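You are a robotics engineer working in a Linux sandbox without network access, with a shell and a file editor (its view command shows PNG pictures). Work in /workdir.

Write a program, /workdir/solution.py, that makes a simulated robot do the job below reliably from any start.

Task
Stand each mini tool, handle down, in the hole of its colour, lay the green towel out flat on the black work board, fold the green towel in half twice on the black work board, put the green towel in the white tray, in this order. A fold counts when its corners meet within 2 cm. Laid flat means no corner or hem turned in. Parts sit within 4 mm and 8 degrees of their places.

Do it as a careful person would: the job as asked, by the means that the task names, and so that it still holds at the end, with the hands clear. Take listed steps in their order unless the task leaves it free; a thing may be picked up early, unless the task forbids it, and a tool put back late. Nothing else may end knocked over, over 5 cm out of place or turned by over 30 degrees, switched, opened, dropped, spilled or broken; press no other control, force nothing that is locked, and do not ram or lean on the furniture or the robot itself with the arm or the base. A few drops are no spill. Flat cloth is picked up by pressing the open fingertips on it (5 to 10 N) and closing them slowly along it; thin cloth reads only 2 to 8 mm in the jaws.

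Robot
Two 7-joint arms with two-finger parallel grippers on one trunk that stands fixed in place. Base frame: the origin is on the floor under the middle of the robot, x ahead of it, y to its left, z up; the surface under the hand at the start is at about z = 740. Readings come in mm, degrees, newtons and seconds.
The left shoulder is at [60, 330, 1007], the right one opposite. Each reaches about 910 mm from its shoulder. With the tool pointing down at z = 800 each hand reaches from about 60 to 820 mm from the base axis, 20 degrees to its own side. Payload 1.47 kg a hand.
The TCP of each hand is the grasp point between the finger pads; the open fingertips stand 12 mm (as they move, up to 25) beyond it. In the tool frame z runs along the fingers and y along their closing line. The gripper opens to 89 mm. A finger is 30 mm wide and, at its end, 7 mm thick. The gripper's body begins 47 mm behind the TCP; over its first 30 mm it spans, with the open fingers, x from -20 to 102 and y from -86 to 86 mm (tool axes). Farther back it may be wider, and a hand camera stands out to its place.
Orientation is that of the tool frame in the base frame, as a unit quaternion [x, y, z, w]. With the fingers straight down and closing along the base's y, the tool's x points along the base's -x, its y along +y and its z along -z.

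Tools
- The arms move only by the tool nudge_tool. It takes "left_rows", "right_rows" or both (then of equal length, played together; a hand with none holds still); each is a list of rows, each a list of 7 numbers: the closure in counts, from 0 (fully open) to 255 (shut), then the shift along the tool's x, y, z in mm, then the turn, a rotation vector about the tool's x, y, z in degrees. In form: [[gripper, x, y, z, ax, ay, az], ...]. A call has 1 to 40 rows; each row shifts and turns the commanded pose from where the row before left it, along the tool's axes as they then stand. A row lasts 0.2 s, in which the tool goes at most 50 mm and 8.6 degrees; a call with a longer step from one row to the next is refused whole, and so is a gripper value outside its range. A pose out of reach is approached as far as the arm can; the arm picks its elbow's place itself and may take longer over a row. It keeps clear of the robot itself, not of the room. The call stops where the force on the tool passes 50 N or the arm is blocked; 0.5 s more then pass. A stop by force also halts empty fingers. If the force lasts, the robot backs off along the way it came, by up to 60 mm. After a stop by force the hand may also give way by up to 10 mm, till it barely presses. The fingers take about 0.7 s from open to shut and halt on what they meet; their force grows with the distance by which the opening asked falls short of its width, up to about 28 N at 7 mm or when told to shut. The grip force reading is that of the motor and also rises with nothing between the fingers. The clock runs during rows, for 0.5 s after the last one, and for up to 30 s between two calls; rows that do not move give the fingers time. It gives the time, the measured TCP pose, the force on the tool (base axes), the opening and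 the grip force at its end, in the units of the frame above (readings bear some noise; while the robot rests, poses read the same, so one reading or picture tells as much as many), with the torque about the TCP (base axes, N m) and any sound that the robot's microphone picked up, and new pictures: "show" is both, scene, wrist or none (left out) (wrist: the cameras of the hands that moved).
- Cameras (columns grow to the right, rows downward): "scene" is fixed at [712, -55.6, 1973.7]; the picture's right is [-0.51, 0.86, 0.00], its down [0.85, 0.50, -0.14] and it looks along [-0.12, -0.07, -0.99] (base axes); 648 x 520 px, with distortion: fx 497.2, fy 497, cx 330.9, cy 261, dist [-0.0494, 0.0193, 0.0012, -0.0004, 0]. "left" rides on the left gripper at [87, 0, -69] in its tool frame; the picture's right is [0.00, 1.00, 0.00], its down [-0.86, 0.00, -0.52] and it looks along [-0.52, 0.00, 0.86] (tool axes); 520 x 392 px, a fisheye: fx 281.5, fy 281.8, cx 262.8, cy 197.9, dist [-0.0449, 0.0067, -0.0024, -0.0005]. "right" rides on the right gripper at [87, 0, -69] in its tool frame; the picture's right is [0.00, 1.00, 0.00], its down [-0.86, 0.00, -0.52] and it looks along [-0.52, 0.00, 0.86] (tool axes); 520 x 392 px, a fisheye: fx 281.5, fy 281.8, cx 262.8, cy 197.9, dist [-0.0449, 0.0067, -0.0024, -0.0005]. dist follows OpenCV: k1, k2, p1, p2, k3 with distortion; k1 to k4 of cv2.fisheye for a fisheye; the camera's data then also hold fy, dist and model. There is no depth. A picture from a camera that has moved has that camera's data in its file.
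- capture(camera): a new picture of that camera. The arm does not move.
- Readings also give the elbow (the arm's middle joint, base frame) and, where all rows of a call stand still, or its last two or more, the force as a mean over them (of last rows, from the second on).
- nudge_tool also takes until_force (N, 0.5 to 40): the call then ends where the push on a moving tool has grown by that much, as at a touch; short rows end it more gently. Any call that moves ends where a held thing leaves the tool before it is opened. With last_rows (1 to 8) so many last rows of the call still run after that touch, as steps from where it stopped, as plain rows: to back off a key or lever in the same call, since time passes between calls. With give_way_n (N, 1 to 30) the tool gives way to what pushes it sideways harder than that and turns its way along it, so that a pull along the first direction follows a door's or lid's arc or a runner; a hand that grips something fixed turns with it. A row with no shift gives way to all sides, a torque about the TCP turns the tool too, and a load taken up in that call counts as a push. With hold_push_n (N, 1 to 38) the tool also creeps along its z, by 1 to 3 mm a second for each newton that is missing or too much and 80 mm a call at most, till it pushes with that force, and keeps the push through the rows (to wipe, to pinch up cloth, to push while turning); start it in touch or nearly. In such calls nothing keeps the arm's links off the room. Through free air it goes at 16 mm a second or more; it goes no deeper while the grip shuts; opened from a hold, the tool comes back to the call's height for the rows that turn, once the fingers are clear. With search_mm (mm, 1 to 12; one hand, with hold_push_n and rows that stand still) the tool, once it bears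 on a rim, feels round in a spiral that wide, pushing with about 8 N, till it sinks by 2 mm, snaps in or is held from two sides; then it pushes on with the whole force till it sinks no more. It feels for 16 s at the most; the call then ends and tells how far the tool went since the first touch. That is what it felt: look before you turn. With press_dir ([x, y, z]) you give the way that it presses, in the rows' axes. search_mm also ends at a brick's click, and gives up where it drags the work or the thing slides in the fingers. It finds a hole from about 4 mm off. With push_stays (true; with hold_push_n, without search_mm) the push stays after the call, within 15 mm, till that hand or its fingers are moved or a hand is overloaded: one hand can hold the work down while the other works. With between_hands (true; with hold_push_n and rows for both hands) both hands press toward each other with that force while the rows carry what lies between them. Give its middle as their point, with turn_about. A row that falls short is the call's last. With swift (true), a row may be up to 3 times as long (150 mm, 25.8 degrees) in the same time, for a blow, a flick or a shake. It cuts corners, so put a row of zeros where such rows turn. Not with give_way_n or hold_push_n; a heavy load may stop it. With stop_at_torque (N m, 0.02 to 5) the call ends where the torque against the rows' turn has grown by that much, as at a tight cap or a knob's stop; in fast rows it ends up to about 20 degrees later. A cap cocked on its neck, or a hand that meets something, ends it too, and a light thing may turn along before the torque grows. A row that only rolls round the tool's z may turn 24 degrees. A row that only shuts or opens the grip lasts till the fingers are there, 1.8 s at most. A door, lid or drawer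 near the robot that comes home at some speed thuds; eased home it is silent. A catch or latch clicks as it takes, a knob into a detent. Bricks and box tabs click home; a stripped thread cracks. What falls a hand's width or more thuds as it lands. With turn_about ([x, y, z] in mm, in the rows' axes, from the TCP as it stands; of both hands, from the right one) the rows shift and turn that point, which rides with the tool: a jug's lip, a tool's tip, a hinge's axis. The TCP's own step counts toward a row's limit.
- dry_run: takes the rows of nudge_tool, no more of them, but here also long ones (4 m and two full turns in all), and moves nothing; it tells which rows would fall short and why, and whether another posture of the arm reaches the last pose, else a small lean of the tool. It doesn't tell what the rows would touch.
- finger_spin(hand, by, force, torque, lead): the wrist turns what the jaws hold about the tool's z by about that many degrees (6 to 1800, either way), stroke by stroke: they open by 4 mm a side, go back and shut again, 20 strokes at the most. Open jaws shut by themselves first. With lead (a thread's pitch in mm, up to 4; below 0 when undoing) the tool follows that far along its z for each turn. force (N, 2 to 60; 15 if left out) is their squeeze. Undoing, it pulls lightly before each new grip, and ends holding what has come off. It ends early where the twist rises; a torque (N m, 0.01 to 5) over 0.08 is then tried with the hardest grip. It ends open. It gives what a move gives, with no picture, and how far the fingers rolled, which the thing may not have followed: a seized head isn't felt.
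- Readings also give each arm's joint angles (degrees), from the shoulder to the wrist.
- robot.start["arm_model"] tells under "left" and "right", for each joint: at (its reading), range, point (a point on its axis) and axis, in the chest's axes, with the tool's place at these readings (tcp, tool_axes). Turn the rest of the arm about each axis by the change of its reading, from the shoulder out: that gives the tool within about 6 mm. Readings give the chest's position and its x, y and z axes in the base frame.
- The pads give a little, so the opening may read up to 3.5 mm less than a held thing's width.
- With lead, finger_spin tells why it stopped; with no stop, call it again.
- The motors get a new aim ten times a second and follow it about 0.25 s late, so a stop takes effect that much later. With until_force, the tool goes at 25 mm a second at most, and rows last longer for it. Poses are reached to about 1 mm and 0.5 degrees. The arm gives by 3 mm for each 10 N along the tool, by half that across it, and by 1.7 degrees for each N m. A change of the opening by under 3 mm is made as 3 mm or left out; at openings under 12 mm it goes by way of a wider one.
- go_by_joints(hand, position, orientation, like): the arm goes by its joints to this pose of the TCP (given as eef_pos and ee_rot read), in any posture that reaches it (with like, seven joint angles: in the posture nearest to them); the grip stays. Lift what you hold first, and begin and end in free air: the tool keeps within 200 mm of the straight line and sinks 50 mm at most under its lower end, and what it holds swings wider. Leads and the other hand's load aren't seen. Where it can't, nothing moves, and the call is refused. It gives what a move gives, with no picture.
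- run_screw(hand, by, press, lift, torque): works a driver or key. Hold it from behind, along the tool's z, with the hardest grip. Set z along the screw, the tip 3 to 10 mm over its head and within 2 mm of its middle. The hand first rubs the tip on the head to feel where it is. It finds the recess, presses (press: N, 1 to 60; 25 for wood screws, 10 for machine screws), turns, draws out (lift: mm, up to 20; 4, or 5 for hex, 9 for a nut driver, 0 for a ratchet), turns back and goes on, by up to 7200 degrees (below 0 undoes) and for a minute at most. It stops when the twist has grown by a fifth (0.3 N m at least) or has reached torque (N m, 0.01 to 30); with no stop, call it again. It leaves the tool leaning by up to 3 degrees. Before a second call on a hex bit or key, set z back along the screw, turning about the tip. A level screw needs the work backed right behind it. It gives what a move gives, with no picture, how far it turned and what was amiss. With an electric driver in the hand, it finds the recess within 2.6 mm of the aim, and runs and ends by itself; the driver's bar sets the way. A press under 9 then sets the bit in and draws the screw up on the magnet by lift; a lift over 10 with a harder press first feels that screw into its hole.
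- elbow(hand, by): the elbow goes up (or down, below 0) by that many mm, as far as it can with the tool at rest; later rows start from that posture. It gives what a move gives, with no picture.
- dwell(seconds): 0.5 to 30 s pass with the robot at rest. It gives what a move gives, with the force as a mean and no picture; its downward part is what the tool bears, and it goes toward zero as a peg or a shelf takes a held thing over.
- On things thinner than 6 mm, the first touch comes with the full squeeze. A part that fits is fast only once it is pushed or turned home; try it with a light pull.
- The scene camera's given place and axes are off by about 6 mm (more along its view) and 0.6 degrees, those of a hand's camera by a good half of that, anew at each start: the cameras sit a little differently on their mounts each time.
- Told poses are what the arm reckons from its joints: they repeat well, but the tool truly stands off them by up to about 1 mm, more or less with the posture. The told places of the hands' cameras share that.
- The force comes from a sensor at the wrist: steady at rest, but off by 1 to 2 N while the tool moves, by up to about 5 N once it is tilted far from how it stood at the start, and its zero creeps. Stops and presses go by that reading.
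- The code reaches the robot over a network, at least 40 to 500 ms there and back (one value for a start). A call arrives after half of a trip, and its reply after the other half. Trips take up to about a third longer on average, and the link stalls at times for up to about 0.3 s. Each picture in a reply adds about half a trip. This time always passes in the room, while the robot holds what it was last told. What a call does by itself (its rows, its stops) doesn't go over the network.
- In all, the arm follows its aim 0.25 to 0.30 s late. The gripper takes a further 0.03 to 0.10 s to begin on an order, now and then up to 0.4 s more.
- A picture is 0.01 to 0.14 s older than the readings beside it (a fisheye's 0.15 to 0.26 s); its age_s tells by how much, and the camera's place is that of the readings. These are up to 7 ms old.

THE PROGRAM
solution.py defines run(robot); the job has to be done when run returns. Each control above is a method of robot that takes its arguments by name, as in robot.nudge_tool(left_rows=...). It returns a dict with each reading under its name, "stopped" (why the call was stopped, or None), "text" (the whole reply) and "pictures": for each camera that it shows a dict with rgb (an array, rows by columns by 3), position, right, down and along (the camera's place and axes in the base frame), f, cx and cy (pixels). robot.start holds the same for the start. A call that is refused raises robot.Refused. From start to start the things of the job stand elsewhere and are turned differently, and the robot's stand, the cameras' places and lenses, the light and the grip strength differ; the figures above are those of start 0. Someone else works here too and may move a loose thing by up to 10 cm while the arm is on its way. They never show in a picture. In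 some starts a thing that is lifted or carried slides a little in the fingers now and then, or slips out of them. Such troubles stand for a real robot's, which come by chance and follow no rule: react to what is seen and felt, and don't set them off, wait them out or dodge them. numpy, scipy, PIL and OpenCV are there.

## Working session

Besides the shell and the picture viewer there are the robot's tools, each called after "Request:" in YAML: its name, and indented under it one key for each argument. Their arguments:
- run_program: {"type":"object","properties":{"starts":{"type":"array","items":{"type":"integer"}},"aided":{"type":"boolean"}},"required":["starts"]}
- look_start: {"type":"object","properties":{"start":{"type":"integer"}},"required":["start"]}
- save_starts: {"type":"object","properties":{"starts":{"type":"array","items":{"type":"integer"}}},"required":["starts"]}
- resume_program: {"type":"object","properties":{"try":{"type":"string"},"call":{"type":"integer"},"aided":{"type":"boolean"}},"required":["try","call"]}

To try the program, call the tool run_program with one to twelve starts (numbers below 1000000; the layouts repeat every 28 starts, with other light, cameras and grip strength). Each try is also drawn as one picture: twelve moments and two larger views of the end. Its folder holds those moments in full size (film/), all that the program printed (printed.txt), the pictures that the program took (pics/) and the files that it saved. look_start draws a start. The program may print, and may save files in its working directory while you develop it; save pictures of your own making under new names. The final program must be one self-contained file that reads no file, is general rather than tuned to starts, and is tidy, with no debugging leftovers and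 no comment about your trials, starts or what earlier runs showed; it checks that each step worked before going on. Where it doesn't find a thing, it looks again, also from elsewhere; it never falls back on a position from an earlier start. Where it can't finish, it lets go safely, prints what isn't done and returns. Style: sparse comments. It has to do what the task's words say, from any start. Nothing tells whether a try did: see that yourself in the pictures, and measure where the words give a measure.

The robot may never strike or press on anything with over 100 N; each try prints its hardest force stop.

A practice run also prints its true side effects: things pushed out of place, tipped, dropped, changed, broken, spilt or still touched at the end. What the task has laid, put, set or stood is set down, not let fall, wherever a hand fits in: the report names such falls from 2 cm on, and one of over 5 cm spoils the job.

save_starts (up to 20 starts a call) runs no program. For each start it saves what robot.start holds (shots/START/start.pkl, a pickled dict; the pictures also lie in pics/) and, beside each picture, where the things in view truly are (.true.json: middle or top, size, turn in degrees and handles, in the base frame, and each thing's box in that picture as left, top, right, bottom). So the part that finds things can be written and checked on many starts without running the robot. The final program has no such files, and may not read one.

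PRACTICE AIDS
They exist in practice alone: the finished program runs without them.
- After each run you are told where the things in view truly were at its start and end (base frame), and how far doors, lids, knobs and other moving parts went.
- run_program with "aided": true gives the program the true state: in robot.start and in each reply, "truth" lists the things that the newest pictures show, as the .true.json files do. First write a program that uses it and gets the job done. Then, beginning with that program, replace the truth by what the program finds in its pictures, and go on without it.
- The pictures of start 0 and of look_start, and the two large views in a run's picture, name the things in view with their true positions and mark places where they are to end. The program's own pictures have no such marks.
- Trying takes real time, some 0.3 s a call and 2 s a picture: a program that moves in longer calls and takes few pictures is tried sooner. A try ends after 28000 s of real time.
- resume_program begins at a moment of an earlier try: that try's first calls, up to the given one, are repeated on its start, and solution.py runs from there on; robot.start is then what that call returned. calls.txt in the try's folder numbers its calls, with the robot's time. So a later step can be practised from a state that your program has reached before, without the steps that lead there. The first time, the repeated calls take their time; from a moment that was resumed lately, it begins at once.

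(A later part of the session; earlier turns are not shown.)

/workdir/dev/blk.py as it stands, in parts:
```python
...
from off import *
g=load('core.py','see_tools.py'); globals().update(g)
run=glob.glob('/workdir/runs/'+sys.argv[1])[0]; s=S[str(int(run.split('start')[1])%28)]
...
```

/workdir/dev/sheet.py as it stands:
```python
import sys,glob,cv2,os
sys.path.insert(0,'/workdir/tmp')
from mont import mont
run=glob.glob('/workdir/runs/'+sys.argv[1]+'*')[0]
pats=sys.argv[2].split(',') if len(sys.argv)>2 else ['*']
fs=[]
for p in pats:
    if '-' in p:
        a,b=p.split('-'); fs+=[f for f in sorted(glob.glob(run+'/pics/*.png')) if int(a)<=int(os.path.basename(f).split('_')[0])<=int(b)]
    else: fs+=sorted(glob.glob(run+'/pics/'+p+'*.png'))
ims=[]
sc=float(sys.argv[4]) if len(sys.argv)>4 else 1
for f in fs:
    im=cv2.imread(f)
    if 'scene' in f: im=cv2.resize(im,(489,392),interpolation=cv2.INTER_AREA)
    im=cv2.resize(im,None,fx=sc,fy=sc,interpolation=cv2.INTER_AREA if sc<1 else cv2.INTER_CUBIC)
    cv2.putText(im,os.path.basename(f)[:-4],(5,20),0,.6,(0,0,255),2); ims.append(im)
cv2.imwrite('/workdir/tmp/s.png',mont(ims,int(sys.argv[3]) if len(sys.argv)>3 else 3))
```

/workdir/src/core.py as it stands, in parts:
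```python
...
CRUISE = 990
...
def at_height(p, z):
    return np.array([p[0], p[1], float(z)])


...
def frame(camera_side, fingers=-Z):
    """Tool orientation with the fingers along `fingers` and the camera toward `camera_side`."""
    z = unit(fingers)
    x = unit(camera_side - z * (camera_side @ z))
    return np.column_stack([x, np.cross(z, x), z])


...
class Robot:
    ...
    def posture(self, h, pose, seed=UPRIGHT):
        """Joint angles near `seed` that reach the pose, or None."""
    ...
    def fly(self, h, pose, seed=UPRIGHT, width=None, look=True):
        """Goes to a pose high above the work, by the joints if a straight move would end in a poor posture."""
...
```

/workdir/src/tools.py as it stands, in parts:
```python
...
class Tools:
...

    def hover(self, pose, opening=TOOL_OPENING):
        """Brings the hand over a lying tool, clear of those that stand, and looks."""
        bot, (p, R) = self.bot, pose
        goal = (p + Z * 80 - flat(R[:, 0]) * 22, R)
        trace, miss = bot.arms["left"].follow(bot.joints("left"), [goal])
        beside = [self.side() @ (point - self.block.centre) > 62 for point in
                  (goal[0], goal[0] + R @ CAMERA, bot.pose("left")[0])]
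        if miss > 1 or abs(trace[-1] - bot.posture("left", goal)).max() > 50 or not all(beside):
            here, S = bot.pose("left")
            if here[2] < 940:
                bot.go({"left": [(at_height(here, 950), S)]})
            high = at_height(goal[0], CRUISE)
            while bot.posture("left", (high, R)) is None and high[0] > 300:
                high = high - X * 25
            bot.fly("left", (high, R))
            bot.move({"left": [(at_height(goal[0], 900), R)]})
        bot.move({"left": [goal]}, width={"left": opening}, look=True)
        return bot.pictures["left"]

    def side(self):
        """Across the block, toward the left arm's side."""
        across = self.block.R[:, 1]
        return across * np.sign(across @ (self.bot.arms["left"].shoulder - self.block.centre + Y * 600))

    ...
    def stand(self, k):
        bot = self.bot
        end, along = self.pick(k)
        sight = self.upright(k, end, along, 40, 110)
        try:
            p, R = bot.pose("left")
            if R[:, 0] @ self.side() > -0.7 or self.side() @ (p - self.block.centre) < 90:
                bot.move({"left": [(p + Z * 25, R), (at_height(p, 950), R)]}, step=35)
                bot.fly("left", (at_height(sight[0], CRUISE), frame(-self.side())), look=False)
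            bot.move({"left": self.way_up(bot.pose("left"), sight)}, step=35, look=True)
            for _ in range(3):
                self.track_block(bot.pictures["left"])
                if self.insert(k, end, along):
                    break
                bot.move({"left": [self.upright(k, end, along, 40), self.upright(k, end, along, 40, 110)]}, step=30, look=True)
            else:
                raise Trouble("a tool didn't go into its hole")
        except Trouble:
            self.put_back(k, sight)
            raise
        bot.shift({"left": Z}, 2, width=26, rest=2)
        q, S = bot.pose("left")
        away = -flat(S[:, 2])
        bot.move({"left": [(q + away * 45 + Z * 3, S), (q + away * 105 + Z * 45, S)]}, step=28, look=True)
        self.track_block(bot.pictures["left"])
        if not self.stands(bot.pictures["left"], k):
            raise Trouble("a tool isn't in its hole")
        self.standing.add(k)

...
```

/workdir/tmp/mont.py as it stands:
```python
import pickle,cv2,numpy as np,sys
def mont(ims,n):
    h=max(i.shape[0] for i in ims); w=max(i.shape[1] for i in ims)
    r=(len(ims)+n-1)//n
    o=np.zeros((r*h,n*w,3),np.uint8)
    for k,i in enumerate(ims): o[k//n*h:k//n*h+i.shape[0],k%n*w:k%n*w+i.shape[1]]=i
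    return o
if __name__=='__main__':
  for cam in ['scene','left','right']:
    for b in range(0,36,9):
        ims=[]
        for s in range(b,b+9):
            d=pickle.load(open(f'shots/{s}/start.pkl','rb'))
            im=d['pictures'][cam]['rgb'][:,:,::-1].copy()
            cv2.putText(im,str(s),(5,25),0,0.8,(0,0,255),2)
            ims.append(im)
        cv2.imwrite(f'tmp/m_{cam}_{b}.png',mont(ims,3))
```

Request:
run_program:
  starts: [352,346,313]
  aided: true

```text
start 352: the program ran to its end; ended at 112 s after 40 calls; force stops 0; side effects: none; picture: runs/057_start352/film.png
truly, at the start (base frame, mm): mini trowel middle [485.0, 130.0, 756.0], turned 179.0 degrees; mini dibber middle [529.0, 134.0, 756.0], turned 179.0 degrees; mini rake middle [573.0, 132.0, 758.0], turned 179.0 degrees; mini brush middle [617.0, 136.0, 756.0], turned 178.0 degrees; mini spade middle [661.0, 133.0, 756.0], turned 179.0 degrees; mini lifter middle [705.0, 133.0, 756.0], turned 179.0 degrees; mini tamper middle [749.0, 137.0, 756.0], turned 179.0 degrees; mini pick middle [793.0, 132.0, 756.0], turned 180.0 degrees; green towel middle [664.0, -220.0, 750.0], its own corners [[437.0, -80.0, 750.0], [459.0, -380.0, 752.0], [881.0, -354.0, 750.0], [859.0, -54.0, 750.0]], 100% lying open; black work board top [725.0, -235.0, 749.0], turned -90.0 degrees; tray top [625.0, -560.0, 753.0], turned -90.0 degrees; black work board middle [725.0, -235.0, 744.0], turned -90.0 degrees; tool block middle [640.0, -7.0, 769.0], turned 0.0 degrees; white tray middle [625.0, -560.0, 764.0], turned -90.0 degrees
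truly, at the end (base frame, mm): mini trowel middle [485.0, 130.0, 756.0], turned 179.0 degrees; mini dibber middle [529.0, 134.0, 756.0], turned 179.0 degrees; mini rake middle [573.0, 132.0, 758.0], turned 179.0 degrees; mini brush middle [617.0, 136.0, 756.0], turned 178.0 degrees; mini spade middle [661.0, 133.0, 756.0], turned 179.0 degrees; mini lifter middle [704.0, 150.0, 756.0], turned -1.0 degrees; mini tamper middle [749.0, 137.0, 756.0], turned 179.0 degrees; mini pick middle [793.0, 132.0, 756.0], turned 180.0 degrees; green towel middle [664.0, -220.0, 750.0], its own corners [[437.0, -80.0, 750.0], [459.0, -380.0, 752.0], [881.0, -354.0, 750.0], [859.0, -54.0, 750.0]], 100% lying open; black work board top [725.0, -235.0, 749.0], turned -90.0 degrees; tray top [625.0, -560.0, 753.0], turned -90.0 degrees; tool block middle [640.0, -7.0, 769.0], turned 0.0 degrees; white tray middle [625.0, -560.0, 764.0], turned -90.0 degrees; black work board middle [725.0, -235.0, 744.0], turned -90.0 degrees; light switch rocker middle [1034.0, 200.0, 1143.0], turned to 7.0 degrees (shut -7.0, open 7.0)
truly, parts that move: light switch rocker turns from -7 (shut) to 7 (open) degrees: 7 at the start, 7 to 7 on the way, 7 at the end

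start 346: the program ran to its end; ended at 284 s after 103 calls; force stops 0; side effects: none; picture: runs/057_start346/film.png
truly, at the start (base frame, mm): mini trowel middle [485.0, 230.0, 756.0], turned 179.0 degrees; mini dibber middle [529.0, 234.0, 756.0], turned 179.0 degrees; mini rake middle [573.0, 232.0, 758.0], turned 179.0 degrees; mini brush middle [617.0, 236.0, 756.0], turned 178.0 degrees; mini spade middle [661.0, 234.0, 756.0], turned 179.0 degrees; mini lifter middle [705.0, 233.0, 756.0], turned 179.0 degrees; mini tamper middle [749.0, 238.0, 756.0], turned 179.0 degrees; mini pick middle [793.0, 232.0, 756.0], turned 180.0 degrees; green towel middle [663.0, -121.0, 750.0], its own corners [[440.0, 25.0, 750.0], [454.0, -275.0, 752.0], [876.0, -260.0, 750.0], [863.0, 40.0, 750.0]], 100% lying open; black work board top [725.0, -135.0, 749.0], turned -90.0 degrees; tray top [625.0, -460.0, 753.0], turned -90.0 degrees; white tray middle [625.0, -460.0, 764.0], turned -90.0 degrees; black work board middle [725.0, -135.0, 744.0], turned -90.0 degrees
truly, at the end (base frame, mm): mini trowel middle [485.0, 230.0, 756.0], turned 179.0 degrees; mini dibber middle [529.0, 234.0, 756.0], turned 179.0 degrees; mini rake middle [573.0, 233.0, 758.0], turned 179.0 degrees; mini brush middle [617.0, 236.0, 756.0], turned 178.0 degrees; mini spade middle [661.0, 234.0, 756.0], turned 179.0 degrees; mini lifter middle [720.0, 82.0, 824.0], turned -84.0 degrees; mini tamper middle [591.0, 81.0, 819.0], turned -73.0 degrees; mini pick middle [655.0, 81.0, 825.0], turned -75.0 degrees; green towel middle [663.0, -121.0, 750.0], its own corners [[440.0, 25.0, 750.0], [454.0, -275.0, 752.0], [876.0, -260.0, 750.0], [863.0, 40.0, 750.0]],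 100% lying open; black work board top [725.0, -135.0, 749.0], turned -90.0 degrees; tray top [625.0, -460.0, 753.0], turned -90.0 degrees; tool block middle [639.0, 97.0, 769.0], turned 1.0 degrees; white tray middle [625.0, -460.0, 764.0], turned -90.0 degrees; black work board middle [725.0, -135.0, 744.0], turned -90.0 degrees; tube end middle [377.0, -719.0, 755.0], turned 37.0 degrees; tube end middle [333.0, -719.0, 755.0], turned 48.0 degrees
truly, parts that move: light switch rocker turns from -7 (shut) to 7 (open) degrees: 7 at the start, 7 to 7 on the way, 7 at the end

start 313: the program ran to its end; ended at 98 s after 33 calls; force stops 0; side effects: none; picture: runs/057_start313/film.png
truly, at the start (base frame, mm): mini trowel middle [485.0, 330.0, 756.0], turned 179.0 degrees; mini dibber middle [529.0, 334.0, 756.0], turned 179.0 degrees; mini rake middle [573.0, 332.0, 758.0], turned 179.0 degrees; mini brush middle [617.0, 336.0, 756.0], turned 178.0 degrees; mini spade middle [661.0, 334.0, 756.0], turned 179.0 degrees; mini lifter middle [705.0, 333.0, 756.0], turned 179.0 degrees; mini tamper middle [749.0, 338.0, 756.0], turned 179.0 degrees; mini pick middle [793.0, 332.0, 756.0], turned 180.0 degrees; green towel middle [641.0, -12.0, 750.0], its own corners [[419.0, 132.0, 741.0], [433.0, -167.0, 751.0], [855.0, -149.0, 750.0], [839.0, 150.0, 750.0]], 100% lying open; black work board top [725.0, -35.0, 749.0], turned -90.0 degrees; tray top [625.0, -360.0, 753.0], turned -90.0 degrees; black work board middle [725.0, -35.0, 744.0], turned -90.0 degrees; white tray middle [625.0, -360.0, 764.0], turned -90.0 degrees; tool block middle [640.0, 193.0, 769.0], turned 0.0 degrees
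truly, at the end (base frame, mm): mini trowel middle [485.0, 330.0, 756.0], turned 179.0 degrees; mini dibber middle [529.0, 334.0, 756.0], turned 179.0 degrees; mini rake middle [573.0, 332.0, 758.0], turned 179.0 degrees; mini brush middle [617.0, 336.0, 756.0], turned 178.0 degrees; mini spade middle [661.0, 334.0, 756.0], turned 179.0 degrees; mini lifter middle [705.0, 338.0, 756.0], turned -1.0 degrees; mini tamper middle [749.0, 338.0, 756.0], turned 179.0 degrees; mini pick middle [793.0, 332.0, 756.0], turned 180.0 degrees; green towel middle [641.0, -12.0, 750.0], its own corners [[419.0, 132.0, 741.0], [433.0, -167.0, 751.0], [855.0, -149.0, 750.0], [839.0, 150.0, 750.0]], 100% lying open; black work board top [725.0, -35.0, 749.0], turned -90.0 degrees; tray top [625.0, -360.0, 753.0], turned -90.0 degrees; tool block middle [640.0, 193.0, 769.0], turned 0.0 degrees; white tray middle [625.0, -360.0, 764.0], turned -90.0 degrees; tube end middle [377.0, -619.0, 755.0], turned 37.0 degrees; tube end middle [333.0, -619.0, 755.0], turned 48.0 degrees; tube end middle [289.0, -619.0, 755.0], turned 37.0 degrees
```

```bash
cd /workdir; for s in 352 346 313; do echo == $s; grep -vE "tube end|inplace|survey|track \(" runs/057_start$s/log.txt | sed 's/  */ /g; s/array//g' | grep -v "MOVED mini" | cut -c1-170 | grep -v '~~\|File'; done
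```

```text
== 352
{'k': 2, 'rev': 1, 'far': [[860, 0, 30, 1, 50], [850, 0, 90, 1, -50]], 's': -100}
 look t 40.0 centre [ 659. -218.3] yaw 4.0 [416.9 420.9] [298.7 297.9] area 0.996 true [[437, -80], [459, -380], [881, -354], [859, -54]] err [-0. -1.3]
 depth -14.3 t 40.0 true [[437, -80, 750], [459, -380, 752], [881, -354, 750], [859, -54, 750]]
 pick 6 end [-62.2 0. 22.5] w 14.3 q [ 14. 54. 6. 68. -9. 59. -68.] true (([705., 133., 756.]), 90, 0.0)
REVERSED (([704., 149., 756.]), 90, -1.0)
 pick 6 end [-61.7 0. 22.1] w 14.3 q [ 19. 52. -5. 72. 8. 56. 101.] true (([704., 149., 756.]), 90, 180.0)
Traceback (most recent call last):
<run_path>.Trouble: a pose is out of reach

PRINT CRASH
== 346
{'k': 2, 'rev': 1, 'far': [[850, 0, 20, 1, 40], [860, 20, 80, 1, 30]], 's': 0}
 look t 40.9 centre [ 656.9 -118.6] yaw 2.7 [418.3 423.4] [298.3 296.5] area 0.996 true [[440, 25], [454, -275], [876, -260], [863, 40]] err [-1.3 -1.1]
 depth -18.3 t 40.9 true [[440, 25, 750], [454, -275, 752], [876, -260, 750], [863, 40, 750]]
 pick 6 end [-61.9 0. 21.9] w 14.4 q [ 3. 48. 8. 78. -10. 54. -76.] true (([703., 233., 756.]), 90, 3.0)
REVERSED (([700., 251., 757.]), 90, 0.0)
 pick 6 end [-61.7 0. 22.2] w 14.8 q [ 16. 48. -12. 80. 15. 53. 87.] true (([702., 251., 756.]), 90, -3.0)
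 push 7.0 [-2.3 -4.4 1.2]
 push 36.2 [-3. -4.8 2.1]
 INS 6 True off [ -0.6 -0.8 -36.2] F [-3. -4.8 2.1]
 stood 6 t 111.6 (([721., 80., 824.]), 0, -84.0) real 346
 pick 4 end [-61.5 0. 24.6] w 14.8 q [ 6. 62. 4. 55. -9. 56. -78.] true (([790., 233., 757.]), 90, -1.0)
 push 11.0 [-1.8 -4.2 0.6]
 push 39.2 [-1.2 -6. 2.2]
 INS 4 True off [ -0.7 -1.5 -39.2] F [-1.2 -6. 2.2]
 stood 4 t 139.7 (([656., 80., 825.]), 0, -75.0) real 443
PLACED 840 230 20 (([843., 228., 756.]), 90, -162.0) [-37. 55. 49. 84. 8. 42. -83.]
 FETCH 2 (([837.1, 250.2, 756. ]), ([ 0.3, -0.9, -0. ])) (([843., 228., 756.]), 90, -162.0) 167.0
 forced 1 40 True
 fetch held [-0.3 -0.9 1.3]
 FETCHED 2 (([706., 239., 756.]), 90, 179.0) 194.1
PLACED 860 250 80 (([865., 251., 756.]), 90, -102.0) [ 8. 36. 5. 101. 60. -4. -60.]
 FETCH 2 (([845.8, 256.9, 756. ]), ([ 1. , -0.2, -0. ])) (([865., 251., 756.]), 90, -102.0) 225.9
 forced 1 30 True
 fetch held [0.5 0.8 2.4]
 FETCHED 2 (([706., 245., 756.]), 90, 179.0) 253.4
 pick 2 end [-62.1 0. 21.1] w 14.8 q [ 9. 48. -2. 79. -1. 53. -81.] true (([704., 245., 756.]), 90, 0.0)
 push 13.0 [ 0.3 -5.2 0.6]
 push 41.3 [-0.8 -4.1 2. ]
 INS 2 True off [ -0.5 -1. -41.3] F [-0.8 -4.1 2. ]
 stood 2 t 283.7 (([591., 81., 819.]), 0, -73.0) real 907
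== 313
{'k': 4, 'rev': 1, 'far': [[860, 0, 40, 1, 50], [860, 0, 60, 1, 30]], 's': 100}
 look t 40.8 centre [638. -8.4] yaw 2.6 [409.6 418.3] [290.1 296.5] area 0.984 true [[419, 132], [433, -167], [855, -149], [839, 150]] err [1.5 0.1]
 depth -4.7 t 40.8 true [[419, 132, 741], [433, -167, 751], [855, -149, 750], [839, 150, 750]]
 pick 6 end [-62.1 0. 22.9] w 14.4 q [ -1. 47. 2. 81. -5. 53. -86.] true (([704., 333., 756.]), 90, -78.0)
REVERSED (([706., 338., 756.]), 90, -1.0)
Traceback (most recent call last):
<run_path>.Trouble: the grasp missed

PRINT CRASH
```

```bash
cd /workdir; grep -E "inplace|MOVED mini" runs/057_start313/log.txt | cut -c1-150;  python3 dev/sheet.py 057_start313 020-060 4 0.7
```

```text
   inplace True ['0.001 1.55', '0.038 1.29']
   inplace False ['0.004 1.32', '0.046 0.40']
```

View /workdir/tmp/s.png

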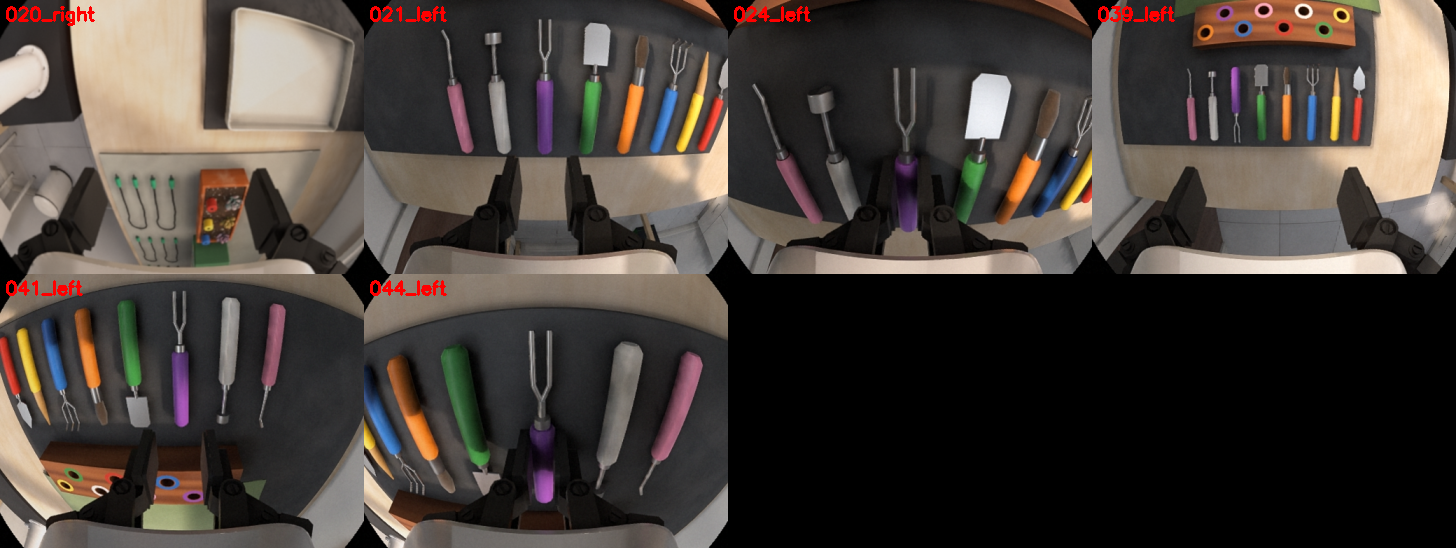

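```bash
cd /workdir/src; python3 - <<'E'
s=open('tools.py').read()
s=s.replace('''            high = at_height(goal[0], CRUISE)
            while bot.posture("left", (high, R)) is None and high[0] > 300:
                high = high - X * 25
            bot.fly("left", (high, R))
''','''            self.fly_over(*goal)
''')
s=s.replace('''    def hover(self''','''    def fly_over(self, p, R):
        """Goes to cruising height over `p`, or as near to that as the arm reaches."""
        high = at_height(p, CRUISE)
        while self.bot.posture("left", (high, R)) is None and high[0] > 300:
            high = high - X * 25
        self.bot.fly("left", (high, R), look=False)

    def hover(self''')
s=s.replace('''                bot.fly("left", (at_height(sight[0], CRUISE), frame(-self.side())), look=False)
''','''                self.fly_over(sight[0], frame(-self.side()))
''')
open('tools.py','w').write(s)
E
cd ..; grep -h "stopped:" runs/*/log.txt | sed 's/[0-9.-]\+/N/g' | sort | uniq -c | sort -rn | head; grep -H "PRINT" runs/0[3-5]*/log.txt | grep -v "Done" | sed 's/.*runs.//; s/log.txt:PRINT//' | cut -c1-130 | awk '{$1="";print}' | sort | uniq -c | sort -rn | head -30; grep -l "left the\|slipped\|leaves" runs/*/log.txt | head
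```

```text
     10    stopped: stopped in row N (left hand): the force on the tool changed by as muc
      8    stopped: stopped in row N (left hand): the force on the tool changed by as much
      8    stopped: stopped in row N (left hand): it sank and bears again, or is held from
      6    stopped: stopped in row N (right hand): the force on the tool passed its limit 
      5    stopped: stopped in row N (left hand): the held thing left the tool; the comman
      5    stopped: stopped in row N (left hand): it sank and bears again, or is held from two sides; the comm
      4    stopped: stopped in row N (left hand): the held thing left the tool; the commanded pose is now the 
      2    stopped: stopped in row N (right hand): the held thing left the tool; the comma
      2    stopped: stopped in row N (right hand): the force on the tool passed its limit at N N (the reading
      1    stopped: stopped in row N (left hand): the held thing left the tool; the commanded pose is now the
     16  CRASH
      6  Trying again: the pinch is empty
      6  Trying again: a tool can't be made out
      6  Left for later: a tool can't be made out
      3  Trying again: the towel didn't slide along
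      3  Trying again: the pinch isn't on the towel's middle line
      3  Trying again: the grasp missed
      1  Trying again: the towel is out of reach
      1  Trying again: the finger didn't find the board's edge
runs/011_start123/log.txt
runs/011_start207/log.txt
runs/011_start39/log.txt
runs/028_start57/log.txt
runs/038_start194/log.txt
runs/044_start244/log.txt
runs/044_start246/log.txt
runs/044_start248/log.txt
```

```bash
cd /workdir; cat src/see_towel.py src/towel.py | head -330
```

```text
TOWEL = np.array([423.0, 300.0])
BOARD_HEIGHT = 9
TRAY_HALF, TRAY_RIM, TRAY_FLOOR = np.array([140.0, 110.0]), BOARD + 30, BOARD + 4


def green(rgb):
    """Over 1 on green cloth, passing 1 at its edge."""
    r, g, b = np.moveaxis(cv2.GaussianBlur(rgb.astype(np.float32), (0, 0), 0.8), -1, 0)
    over_red, over_blue = (g - r) / (g + r + 10), (g - b) / (g + b + 10)
    hue = (over_red + 0.6 * over_blue > 0.085) & (over_red > -0.005) & (over_blue > 0.05)
    chroma = np.where(hue, g - 0.62 * r - 0.38 * b, 0)
    return chroma / (0.45 * cv2.dilate(chroma, np.ones((5, 5), np.uint8)) + 1)


class Outline:
    """A towel's edge. `u` runs away from the robot; corners: near left, near right, far right, far left."""

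    def __init__(self, points, area, whole):
        self.points, self.area, self.whole = points, area, whole
        angle = cv2.minAreaRect(points[:, :2].astype(np.float32))[2]
        u = turn(Z, (angle + 45) % 90 - 45) @ X
        v = np.cross(Z, u)
        c = self.corners = np.array([points[np.argmax(points @ d)] for d in (v - u, -u - v, u - v, u + v)])
        self.u = unit(c[2] + c[3] - c[0] - c[1] + np.cross(c[0] + c[3] - c[1] - c[2], Z))
        self.v = np.cross(Z, self.u)
        self.centre = c.mean(0)
        self.lengths = np.array([(c[3] - c[0]) @ self.u, (c[2] - c[1]) @ self.u])
        self.widths = np.array([(c[0] - c[1]) @ self.v, (c[3] - c[2]) @ self.v])

    def edge(self, start, direction, half=13):
        """Where the line from `start` leaves the cloth."""
        offsets = self.points - start
        along = offsets[(abs(offsets @ np.cross(Z, direction)) < half) & (offsets @ direction > 0)] @ direction
        if not len(along):
            raise Trouble("the towel's edge is not in sight")
        return start + direction * np.median(along)

    def mismatch(self, cam):
        """The share of the edge in view that a later picture doesn't show in its place."""
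        edge = self.points[::5, None]
        outward = (edge - self.centre) / np.linalg.norm(edge - self.centre, axis=-1, keepdims=True)
        pairs = edge + outward * np.array([-14, 14])[:, None]
        cloth = cam.sample(pairs, green(cam.rgb)) > 1
        in_view = cam.sees(pairs).all(1) & (np.linalg.norm(edge[:, 0, :2] - cam.pos[:2], axis=1) < 260)
        return ((cloth != [True, False]).any(1) & in_view).sum() / max(in_view.sum(), 20)


def find_towel(cam, around, half=420, z=BOARD + 2, board_edge=None):
    grid = Grid(at_height(around, z), half, half, 1)
    if board_edge:
        grid.points[..., 2] -= BOARD_HEIGHT * np.clip((board_edge - 15 - grid.points[..., 0]) / 15, 0, 1)
    seen = cam.sees(grid.points)
    mask = ((cam.sample(grid.points, green(cam.rgb)) > 1) & seen).astype(np.uint8)
    count, labels, stats, _ = cv2.connectedComponentsWithStats(cv2.morphologyEx(mask, cv2.MORPH_OPEN, np.ones((9, 9))))
    if count < 2 or stats[1:, 4].max() < 4000:
        return None
    mask &= cv2.dilate((labels == 1 + stats[1:, 4].argmax()).astype(np.uint8), np.ones((13, 13)))
    cells = max(cv2.findContours(mask, cv2.RETR_EXTERNAL, cv2.CHAIN_APPROX_NONE)[0], key=cv2.contourArea)
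    free = cv2.erode(seen.astype(np.uint8), np.ones((5, 5)), borderValue=0)[cells[:, 0, 1], cells[:, 0, 0]]
    return Outline(grid.point(cells[:, 0]), cv2.contourArea(cells), free.mean() > 0.99)


def find_board_edge(cam, y):
    """The x at which the light table gives way to the dark board, or None."""
    grid = Grid([480, y, BOARD], 130, 400, 2)
    light = np.log(cam.sample(grid.points).astype(np.float32).min(-1) + 10)
    cloth = cv2.morphologyEx(cam.sample(grid.points, green(cam.rgb)), cv2.MORPH_OPEN, np.ones((3, 3)))
    bare = cam.sees(grid.points) & (cv2.dilate(cloth, np.ones((11, 11))) < 0.3)
    profile = (np.clip(light[:-3] - light[3:], 0, 0.7) * bare[:-3] * bare[3:]).sum(1)
    if profile.max() < 8:
        return None
    rows = np.arange(len(profile))
    near = abs(rows - profile.argmax()) < 4
    return float(grid.point([0, np.average(rows[near], weights=profile[near] ** 2) + 1.5])[0])


def find_tray(cam, around, half=330):
    """The tray's middle and the direction of its long side, or None."""
    best = (0, None, None)
    for angle in range(-42, 43, 3):
        grid = Grid(at_height(around, TRAY_RIM), half, half, 2, turn(Z, angle) @ X)
        light = np.log(cam.sample(grid.points).astype(np.float32).min(-1) + 10)
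        seen = cam.sees(grid.points)
        a, b = (TRAY_HALF / grid.step).astype(int)
        sides = []
        for axis, offset, length in ((0, a, b), (1, b, a)):
            rise = np.clip(np.roll(light, -2, axis) - np.roll(light, 2, axis), -0.6, 0.6)
            rise = cv2.blur(rise * seen, (2 * length - 15, 1) if axis == 0 else (1, 2 * length - 15))
            sides += [np.roll(rise, offset, axis), -np.roll(rise, -offset, axis)]
        _, score, _, cell = cv2.minMaxLoc(cv2.GaussianBlur(np.mean(sides, axis=0), (0, 0), 1))
        if score > best[0]:
            best = (score, grid.point(cell), grid.u)
    return best[1:] if best[0] > 0.27 else None


PINCH_OPENING = 50
PINCH_INSET = 11  # the fingers cover the hem, else the fold's end flops over
HEM_INSETS = {"left": 18, "right": 30}
# Fingertip paths, as (distance back from the goal, height).
SWEEP = ((290, 198), (160, 156), (77, 84), (12, 22), (0, 7))
ARC_UP = ((221, 85), (181, 112), (146, 118), (106, 108))
ARC_DOWN = ((86, 95), (72, 50), (43, 22), (16, 9), (11, 9))
# The same in lengths of the hanging towel.
TRAIL = ((0.92, 0.98), (0.68, 0.82), (0.31, 0.44), (0.02, 0.12), (-0.08, 0))
SIDES = {"left": 1, "right": -1}


def tip_pose(tip, R, opening=10):
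    """The pose that puts the fingers' lowest edge at `tip`."""
    lower = R[:, 0] * 15 * np.sign(R[2, 0]) * (abs(R[2, 0]) > 0.05)
    lower = lower + R[:, 1] * (opening / 2 + 3) * np.sign(R[2, 1]) * (abs(R[2, 1]) > 0.05) * Z
    return tip - R[:, 2] * finger_reach(opening) + lower, R


def pin_pose(pin, tilt, opening):
    """The pose that puts the far finger's inner edge on `pin`, the near finger lower by `tilt`."""
    R = frame(-Y, turn(-Y, tilt) @ -Z)
    return pin - R[:, 2] * finger_reach(opening) - R[:, 1] * np.sign(R[0, 1]) * opening / 2, R


def scoop_pose(lip, tilt, opening, u=X):
    """The pose that puts the lower pad's end on `lip`, the fingers tipped by `tilt` toward `u`."""
    R = frame(np.cross(Z, u), turn(np.cross(u, Z), tilt) @ -Z)
    return lip - R[:, 2] * finger_reach(opening) + R[:, 1] * opening / 2, R


class Towel:
    """Lays the towel out, folds it twice and puts it in the tray."""

    def __init__(self, bot, tools):
        self.bot, self.tools = bot, tools
        self.seen = self.board_edge = self.tray = self.lane = None
        self.doubted = np.zeros(3)
        self.pinch_bias = {"left": -1.0, "right": 0.0}

    @property
    def block(self):
        return self.tools.block

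    def mark(self, tag):
        pass

    def look(self, around=None, height=430, z=BOARD + 2):
        if around is None:
            around = self.block.centre - Y * 235 if self.seen is None else self.seen.centre
        for offset in (0 * X, 0 * X, -Y * 150, Y * 120, -X * 150, X * 120):
            target = at_height(around + offset, BOARD)
            cam = self.bot.fly("right", self.bot.viewpoint("right", target, height, Y, 13), width=FULL_OPEN)
            seen = find_towel(cam, target, z=z, board_edge=self.board_edge)
            if seen and seen.whole:
                self.seen = seen
                return seen
            around, height = seen.centre - offset if seen else around, min(height + 50, 470)
        raise Trouble("the towel is not in sight")

    def find_tray(self):
        around = self.seen.centre - Y * 300 if self.tray is None else self.tray[0]
        for offset in (0 * X, 0 * X, -Y * 120, Y * 120, -X * 120):
            target = at_height(around + offset, TRAY_RIM)
            cam = self.bot.fly("right", self.bot.viewpoint("right", target, 380, Y), width=FULL_OPEN)
            tray = find_tray(cam, target)
            if tray and norm(tray[0] - target) < 70:
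                self.tray = tray
                return
            around = tray[0] - offset if tray else around
        raise Trouble("the tray is not in sight")

    def leaning(self, h, tips, R, toward, most=45):
        """`R` with the fingers tipped `toward` just enough to reach all `tips`, or None."""
        for lean in range(0, most + 1, 3):
            S = turn(np.cross(-Z, toward), lean) @ R
            if all(self.bot.posture(h, tip_pose(tip, S)) is not None for tip in tips):
                return S
        return None

    def bring(self, poses, opening):
        """Brings the hands, one after the other, over the given poses, and checks that the towel is still there."""
        bot = self.bot
        for h in sorted(poses, reverse=True):
            p, R = poses[h]
            high = at_height(p, CRUISE) - Y * 90 * (h == "right" and len(poses) > 1)
            while bot.posture(h, (high, R)) is None:
                high = high + unit(flat(bot.arms[h].shoulder - high)) * 20
            bot.fly(h, (high, R), look=False)
        bot.move({h: [(p + Z * 120, R)] for h, (p, R) in poses.items()}, width=dict.fromkeys(poses, opening), look=True)
        self.mark('shown %s' % [self.seen.mismatch(bot.pictures[h]) for h in poses])
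        if norm(self.seen.centre - self.doubted) > 5 and min(self.seen.mismatch(bot.pictures[h]) for h in poses) > 0.2:
            self.doubted = self.seen.centre
            raise Trouble("the towel may have been moved")

    def touch(self, poses, opening, push):
        bot = self.bot
        bot.move({h: [(p + Z * 35, R), (p + Z * 2, R)] for h, (p, R) in poses.items()}, width=dict.fromkeys(poses, opening))
        bot.shift(dict.fromkeys(poses, 0 * Z), 5, hold_push_n=push)

    def drag(self, poses, shifts):
        """Presses on the towel and draws it along."""
        self.touch(poses, 8, 4)
        n = math.ceil(max(norm(shift) for shift in shifts.values()) / 10)
        self.bot.shift({h: flat(shift) for h, shift in shifts.items()}, n, rest=1, hold_push_n=4)
        self.bot.shift(dict.fromkeys(poses, Z * 90), 3)

    def free(self):
        """Draws the towel out from under the block while the left hand lifts that a little. False if it lay free."""
        near, far = self.look().corners[1:3]
        u = unit(far - near)
        v = np.cross(Z, u)
        hem = min(np.linspace(near, far, 80) + v * TOWEL[1], key=self.block.clearance)
        depth = -self.block.clearance(hem)
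        self.mark('depth %.1f' % depth)
        if depth < -1:
            return False
        tip = (near + far) / 2 + v * 35
        tip = tip + u * np.clip((hem - tip) @ u, -120, 120)
        R = self.leaning("right", [tip + Z * 120], frame(Y), X)
        if R is None:
            raise Trouble("the towel is out of reach")
        poses = {"right": tip_pose(tip, R)}
        self.bring(poses, 8)
        self.tools.lift_block()
        try:
            self.drag(poses, {"right": -v * (depth + 18)})
        finally:
            self.tools.lower_block()
        return True

    def slide(self, centre, u):
        """Presses on the leading part of the flat towel and slides it to a new place."""
        now = self.seen
        Rz = turn(Z, heading(u) - heading(now.u))
        poses, shifts = {}, {}
        for h in HANDS:
            side = now.v * SIDES[h] * 125
            ahead = (centre + Rz @ side - now.centre - side) @ now.u > 0
            for x in range({"left": 90, "right": 120}[h] if ahead else -110, -170, -15):
                tip = now.centre + now.u * x + side
                while self.block.clearance(tip) < 62:
                    tip = tip - now.v * 4
                goal = centre + Rz @ (tip - now.centre)
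                R = self.leaning(h, [tip + Z * 120, goal + Z * 80], frame(-SIDES[h] * Y), X, most=33)
                if R is not None:
                    poses[h], shifts[h] = tip_pose(tip, R), goal - tip
                    break
        if not poses:
            raise Trouble("the towel is out of reach")
        self.bring(poses, 8)
        self.drag(poses, shifts)
        self.clear_left()
        self.look(centre)

    def clear_left(self):
        p, R = self.bot.pose("left")
        if self.block and p[1] < self.block.centre[1]:
            away = (np.array([400, self.block.centre[1] + 40, CRUISE]), frame(-Y))
            self.bot.go({"left": [(at_height(p + unit(flat(away[0] - p)) * 20, max(p[2], 935)), R), away]})
            if norm(self.bot.pose("left")[0] - away[0]) > 40:
                park(self.bot, "left")

    def pinch_spots(self):
        seen = self.seen
        middles = {"left": seen.corners[[0, 3]].mean(0) - seen.v * PINCH_INSET,
                   "right": seen.corners[[1, 2]].mean(0) + seen.v * PINCH_INSET}
        return {h: middle + seen.u * self.pinch_bias[h] for h, middle in middles.items()}

    def is_flat(self):
        seen = self.seen
        return (abs(seen.lengths - TOWEL[0]).max() < 19 and abs(seen.widths - TOWEL[1]).max() < 18
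                and seen.area > 0.94 * TOWEL.prod())

    def lay_out(self):
        self.look()
        self.board_edge = find_board_edge(self.bot.pictures["right"], self.seen.centre[1])
        if self.board_edge is None:
            raise Trouble("the work board is not in sight")
        self.find_tray()
        self.lane = min(self.block.holes[:, 1].min() - 226, self.tray[0][1] + 330)
        self.spread()

    def spread(self, wholly_on_board=True):
        """Draws the towel along until it has no ridge and lies clear of the block."""
        home = np.array([self.board_edge + TOWEL[0] / 2 + 16, self.lane, BOARD + 2])
        for _ in range(8):
            points = self.seen.points[::5]
            overhang = self.board_edge - points[:, 0].min()
            pull = TOWEL[0] - self.seen.lengths.min() + 30
            if not self.is_flat():
                self.slide(home + X * (self.seen.centre[0] - pull - home[0]) * (overhang + pull < 130), X)
            elif (wholly_on_board and overhang > -3) or min(map(self.block.clearance, points)) < 14:
                self.slide(home, X)
            else:
                return
        raise Trouble("the towel doesn't lie flat on the board")

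    def within_reach(self):
        def reached(spot, v):
            return self.block.clearance(spot) > 60 and self.bot.posture("left", tip_pose(spot + Z * 60, frame(-v))) is not None

        for _ in range(3):
            if reached(self.pinch_spots()["left"], self.seen.v):
                return
            x = self.seen.centre[0]
            while not reached(np.array([x + 12, self.lane + 133, BOARD]), Y) and x > 480:
                x -= 8
            self.slide(np.array([x, self.lane, BOARD + 2]), X)
        raise Trouble("the towel is out of reach")

    def pinch(self, spots):
        """Pinches up the top layer and lifts it a little."""
        bot = self.bot
        poses = {h: tip_pose(tip, R, PINCH_OPENING) for h, (tip, R) in spots.items()}
        self.bring(poses, PINCH_OPENING)
        self.touch(poses, PINCH_OPENING, 7)
        self.mark('touch')
        bot.shift(dict.fromkeys(spots, X * 0.1), 8, width=0, rest=3, hold_push_n=7)
        bot.shift(dict.fromkeys(spots, Z * 22), 2, rest=1)
        self.mark('up')
        if not all(1 < bot.width(h) < 3.25 for h in spots):
            raise Trouble("the pinch is empty or bunched")

    def hangs_even(self):
        """Whether the corners of the half-lifted towel lie alike on both sides of the hands."""
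        tips = {h: self.bot.pose(h)[0] for h in HANDS}
        v = unit(flat(tips["left"] - tips["right"]))
        u = np.cross(v, Z)
        for h, tip in tips.items():
            ends = {end: find_towel(self.bot.pictures[h], tip + u * end * 125 - v * SIDES[h] * 20, 75) for end in (-1, 1)}
            if all(ends.values()):
                near, far = (seen.points[np.argmax(seen.points @ (u * end + v * SIDES[h]))] - tip for end, seen in ends.items())
```

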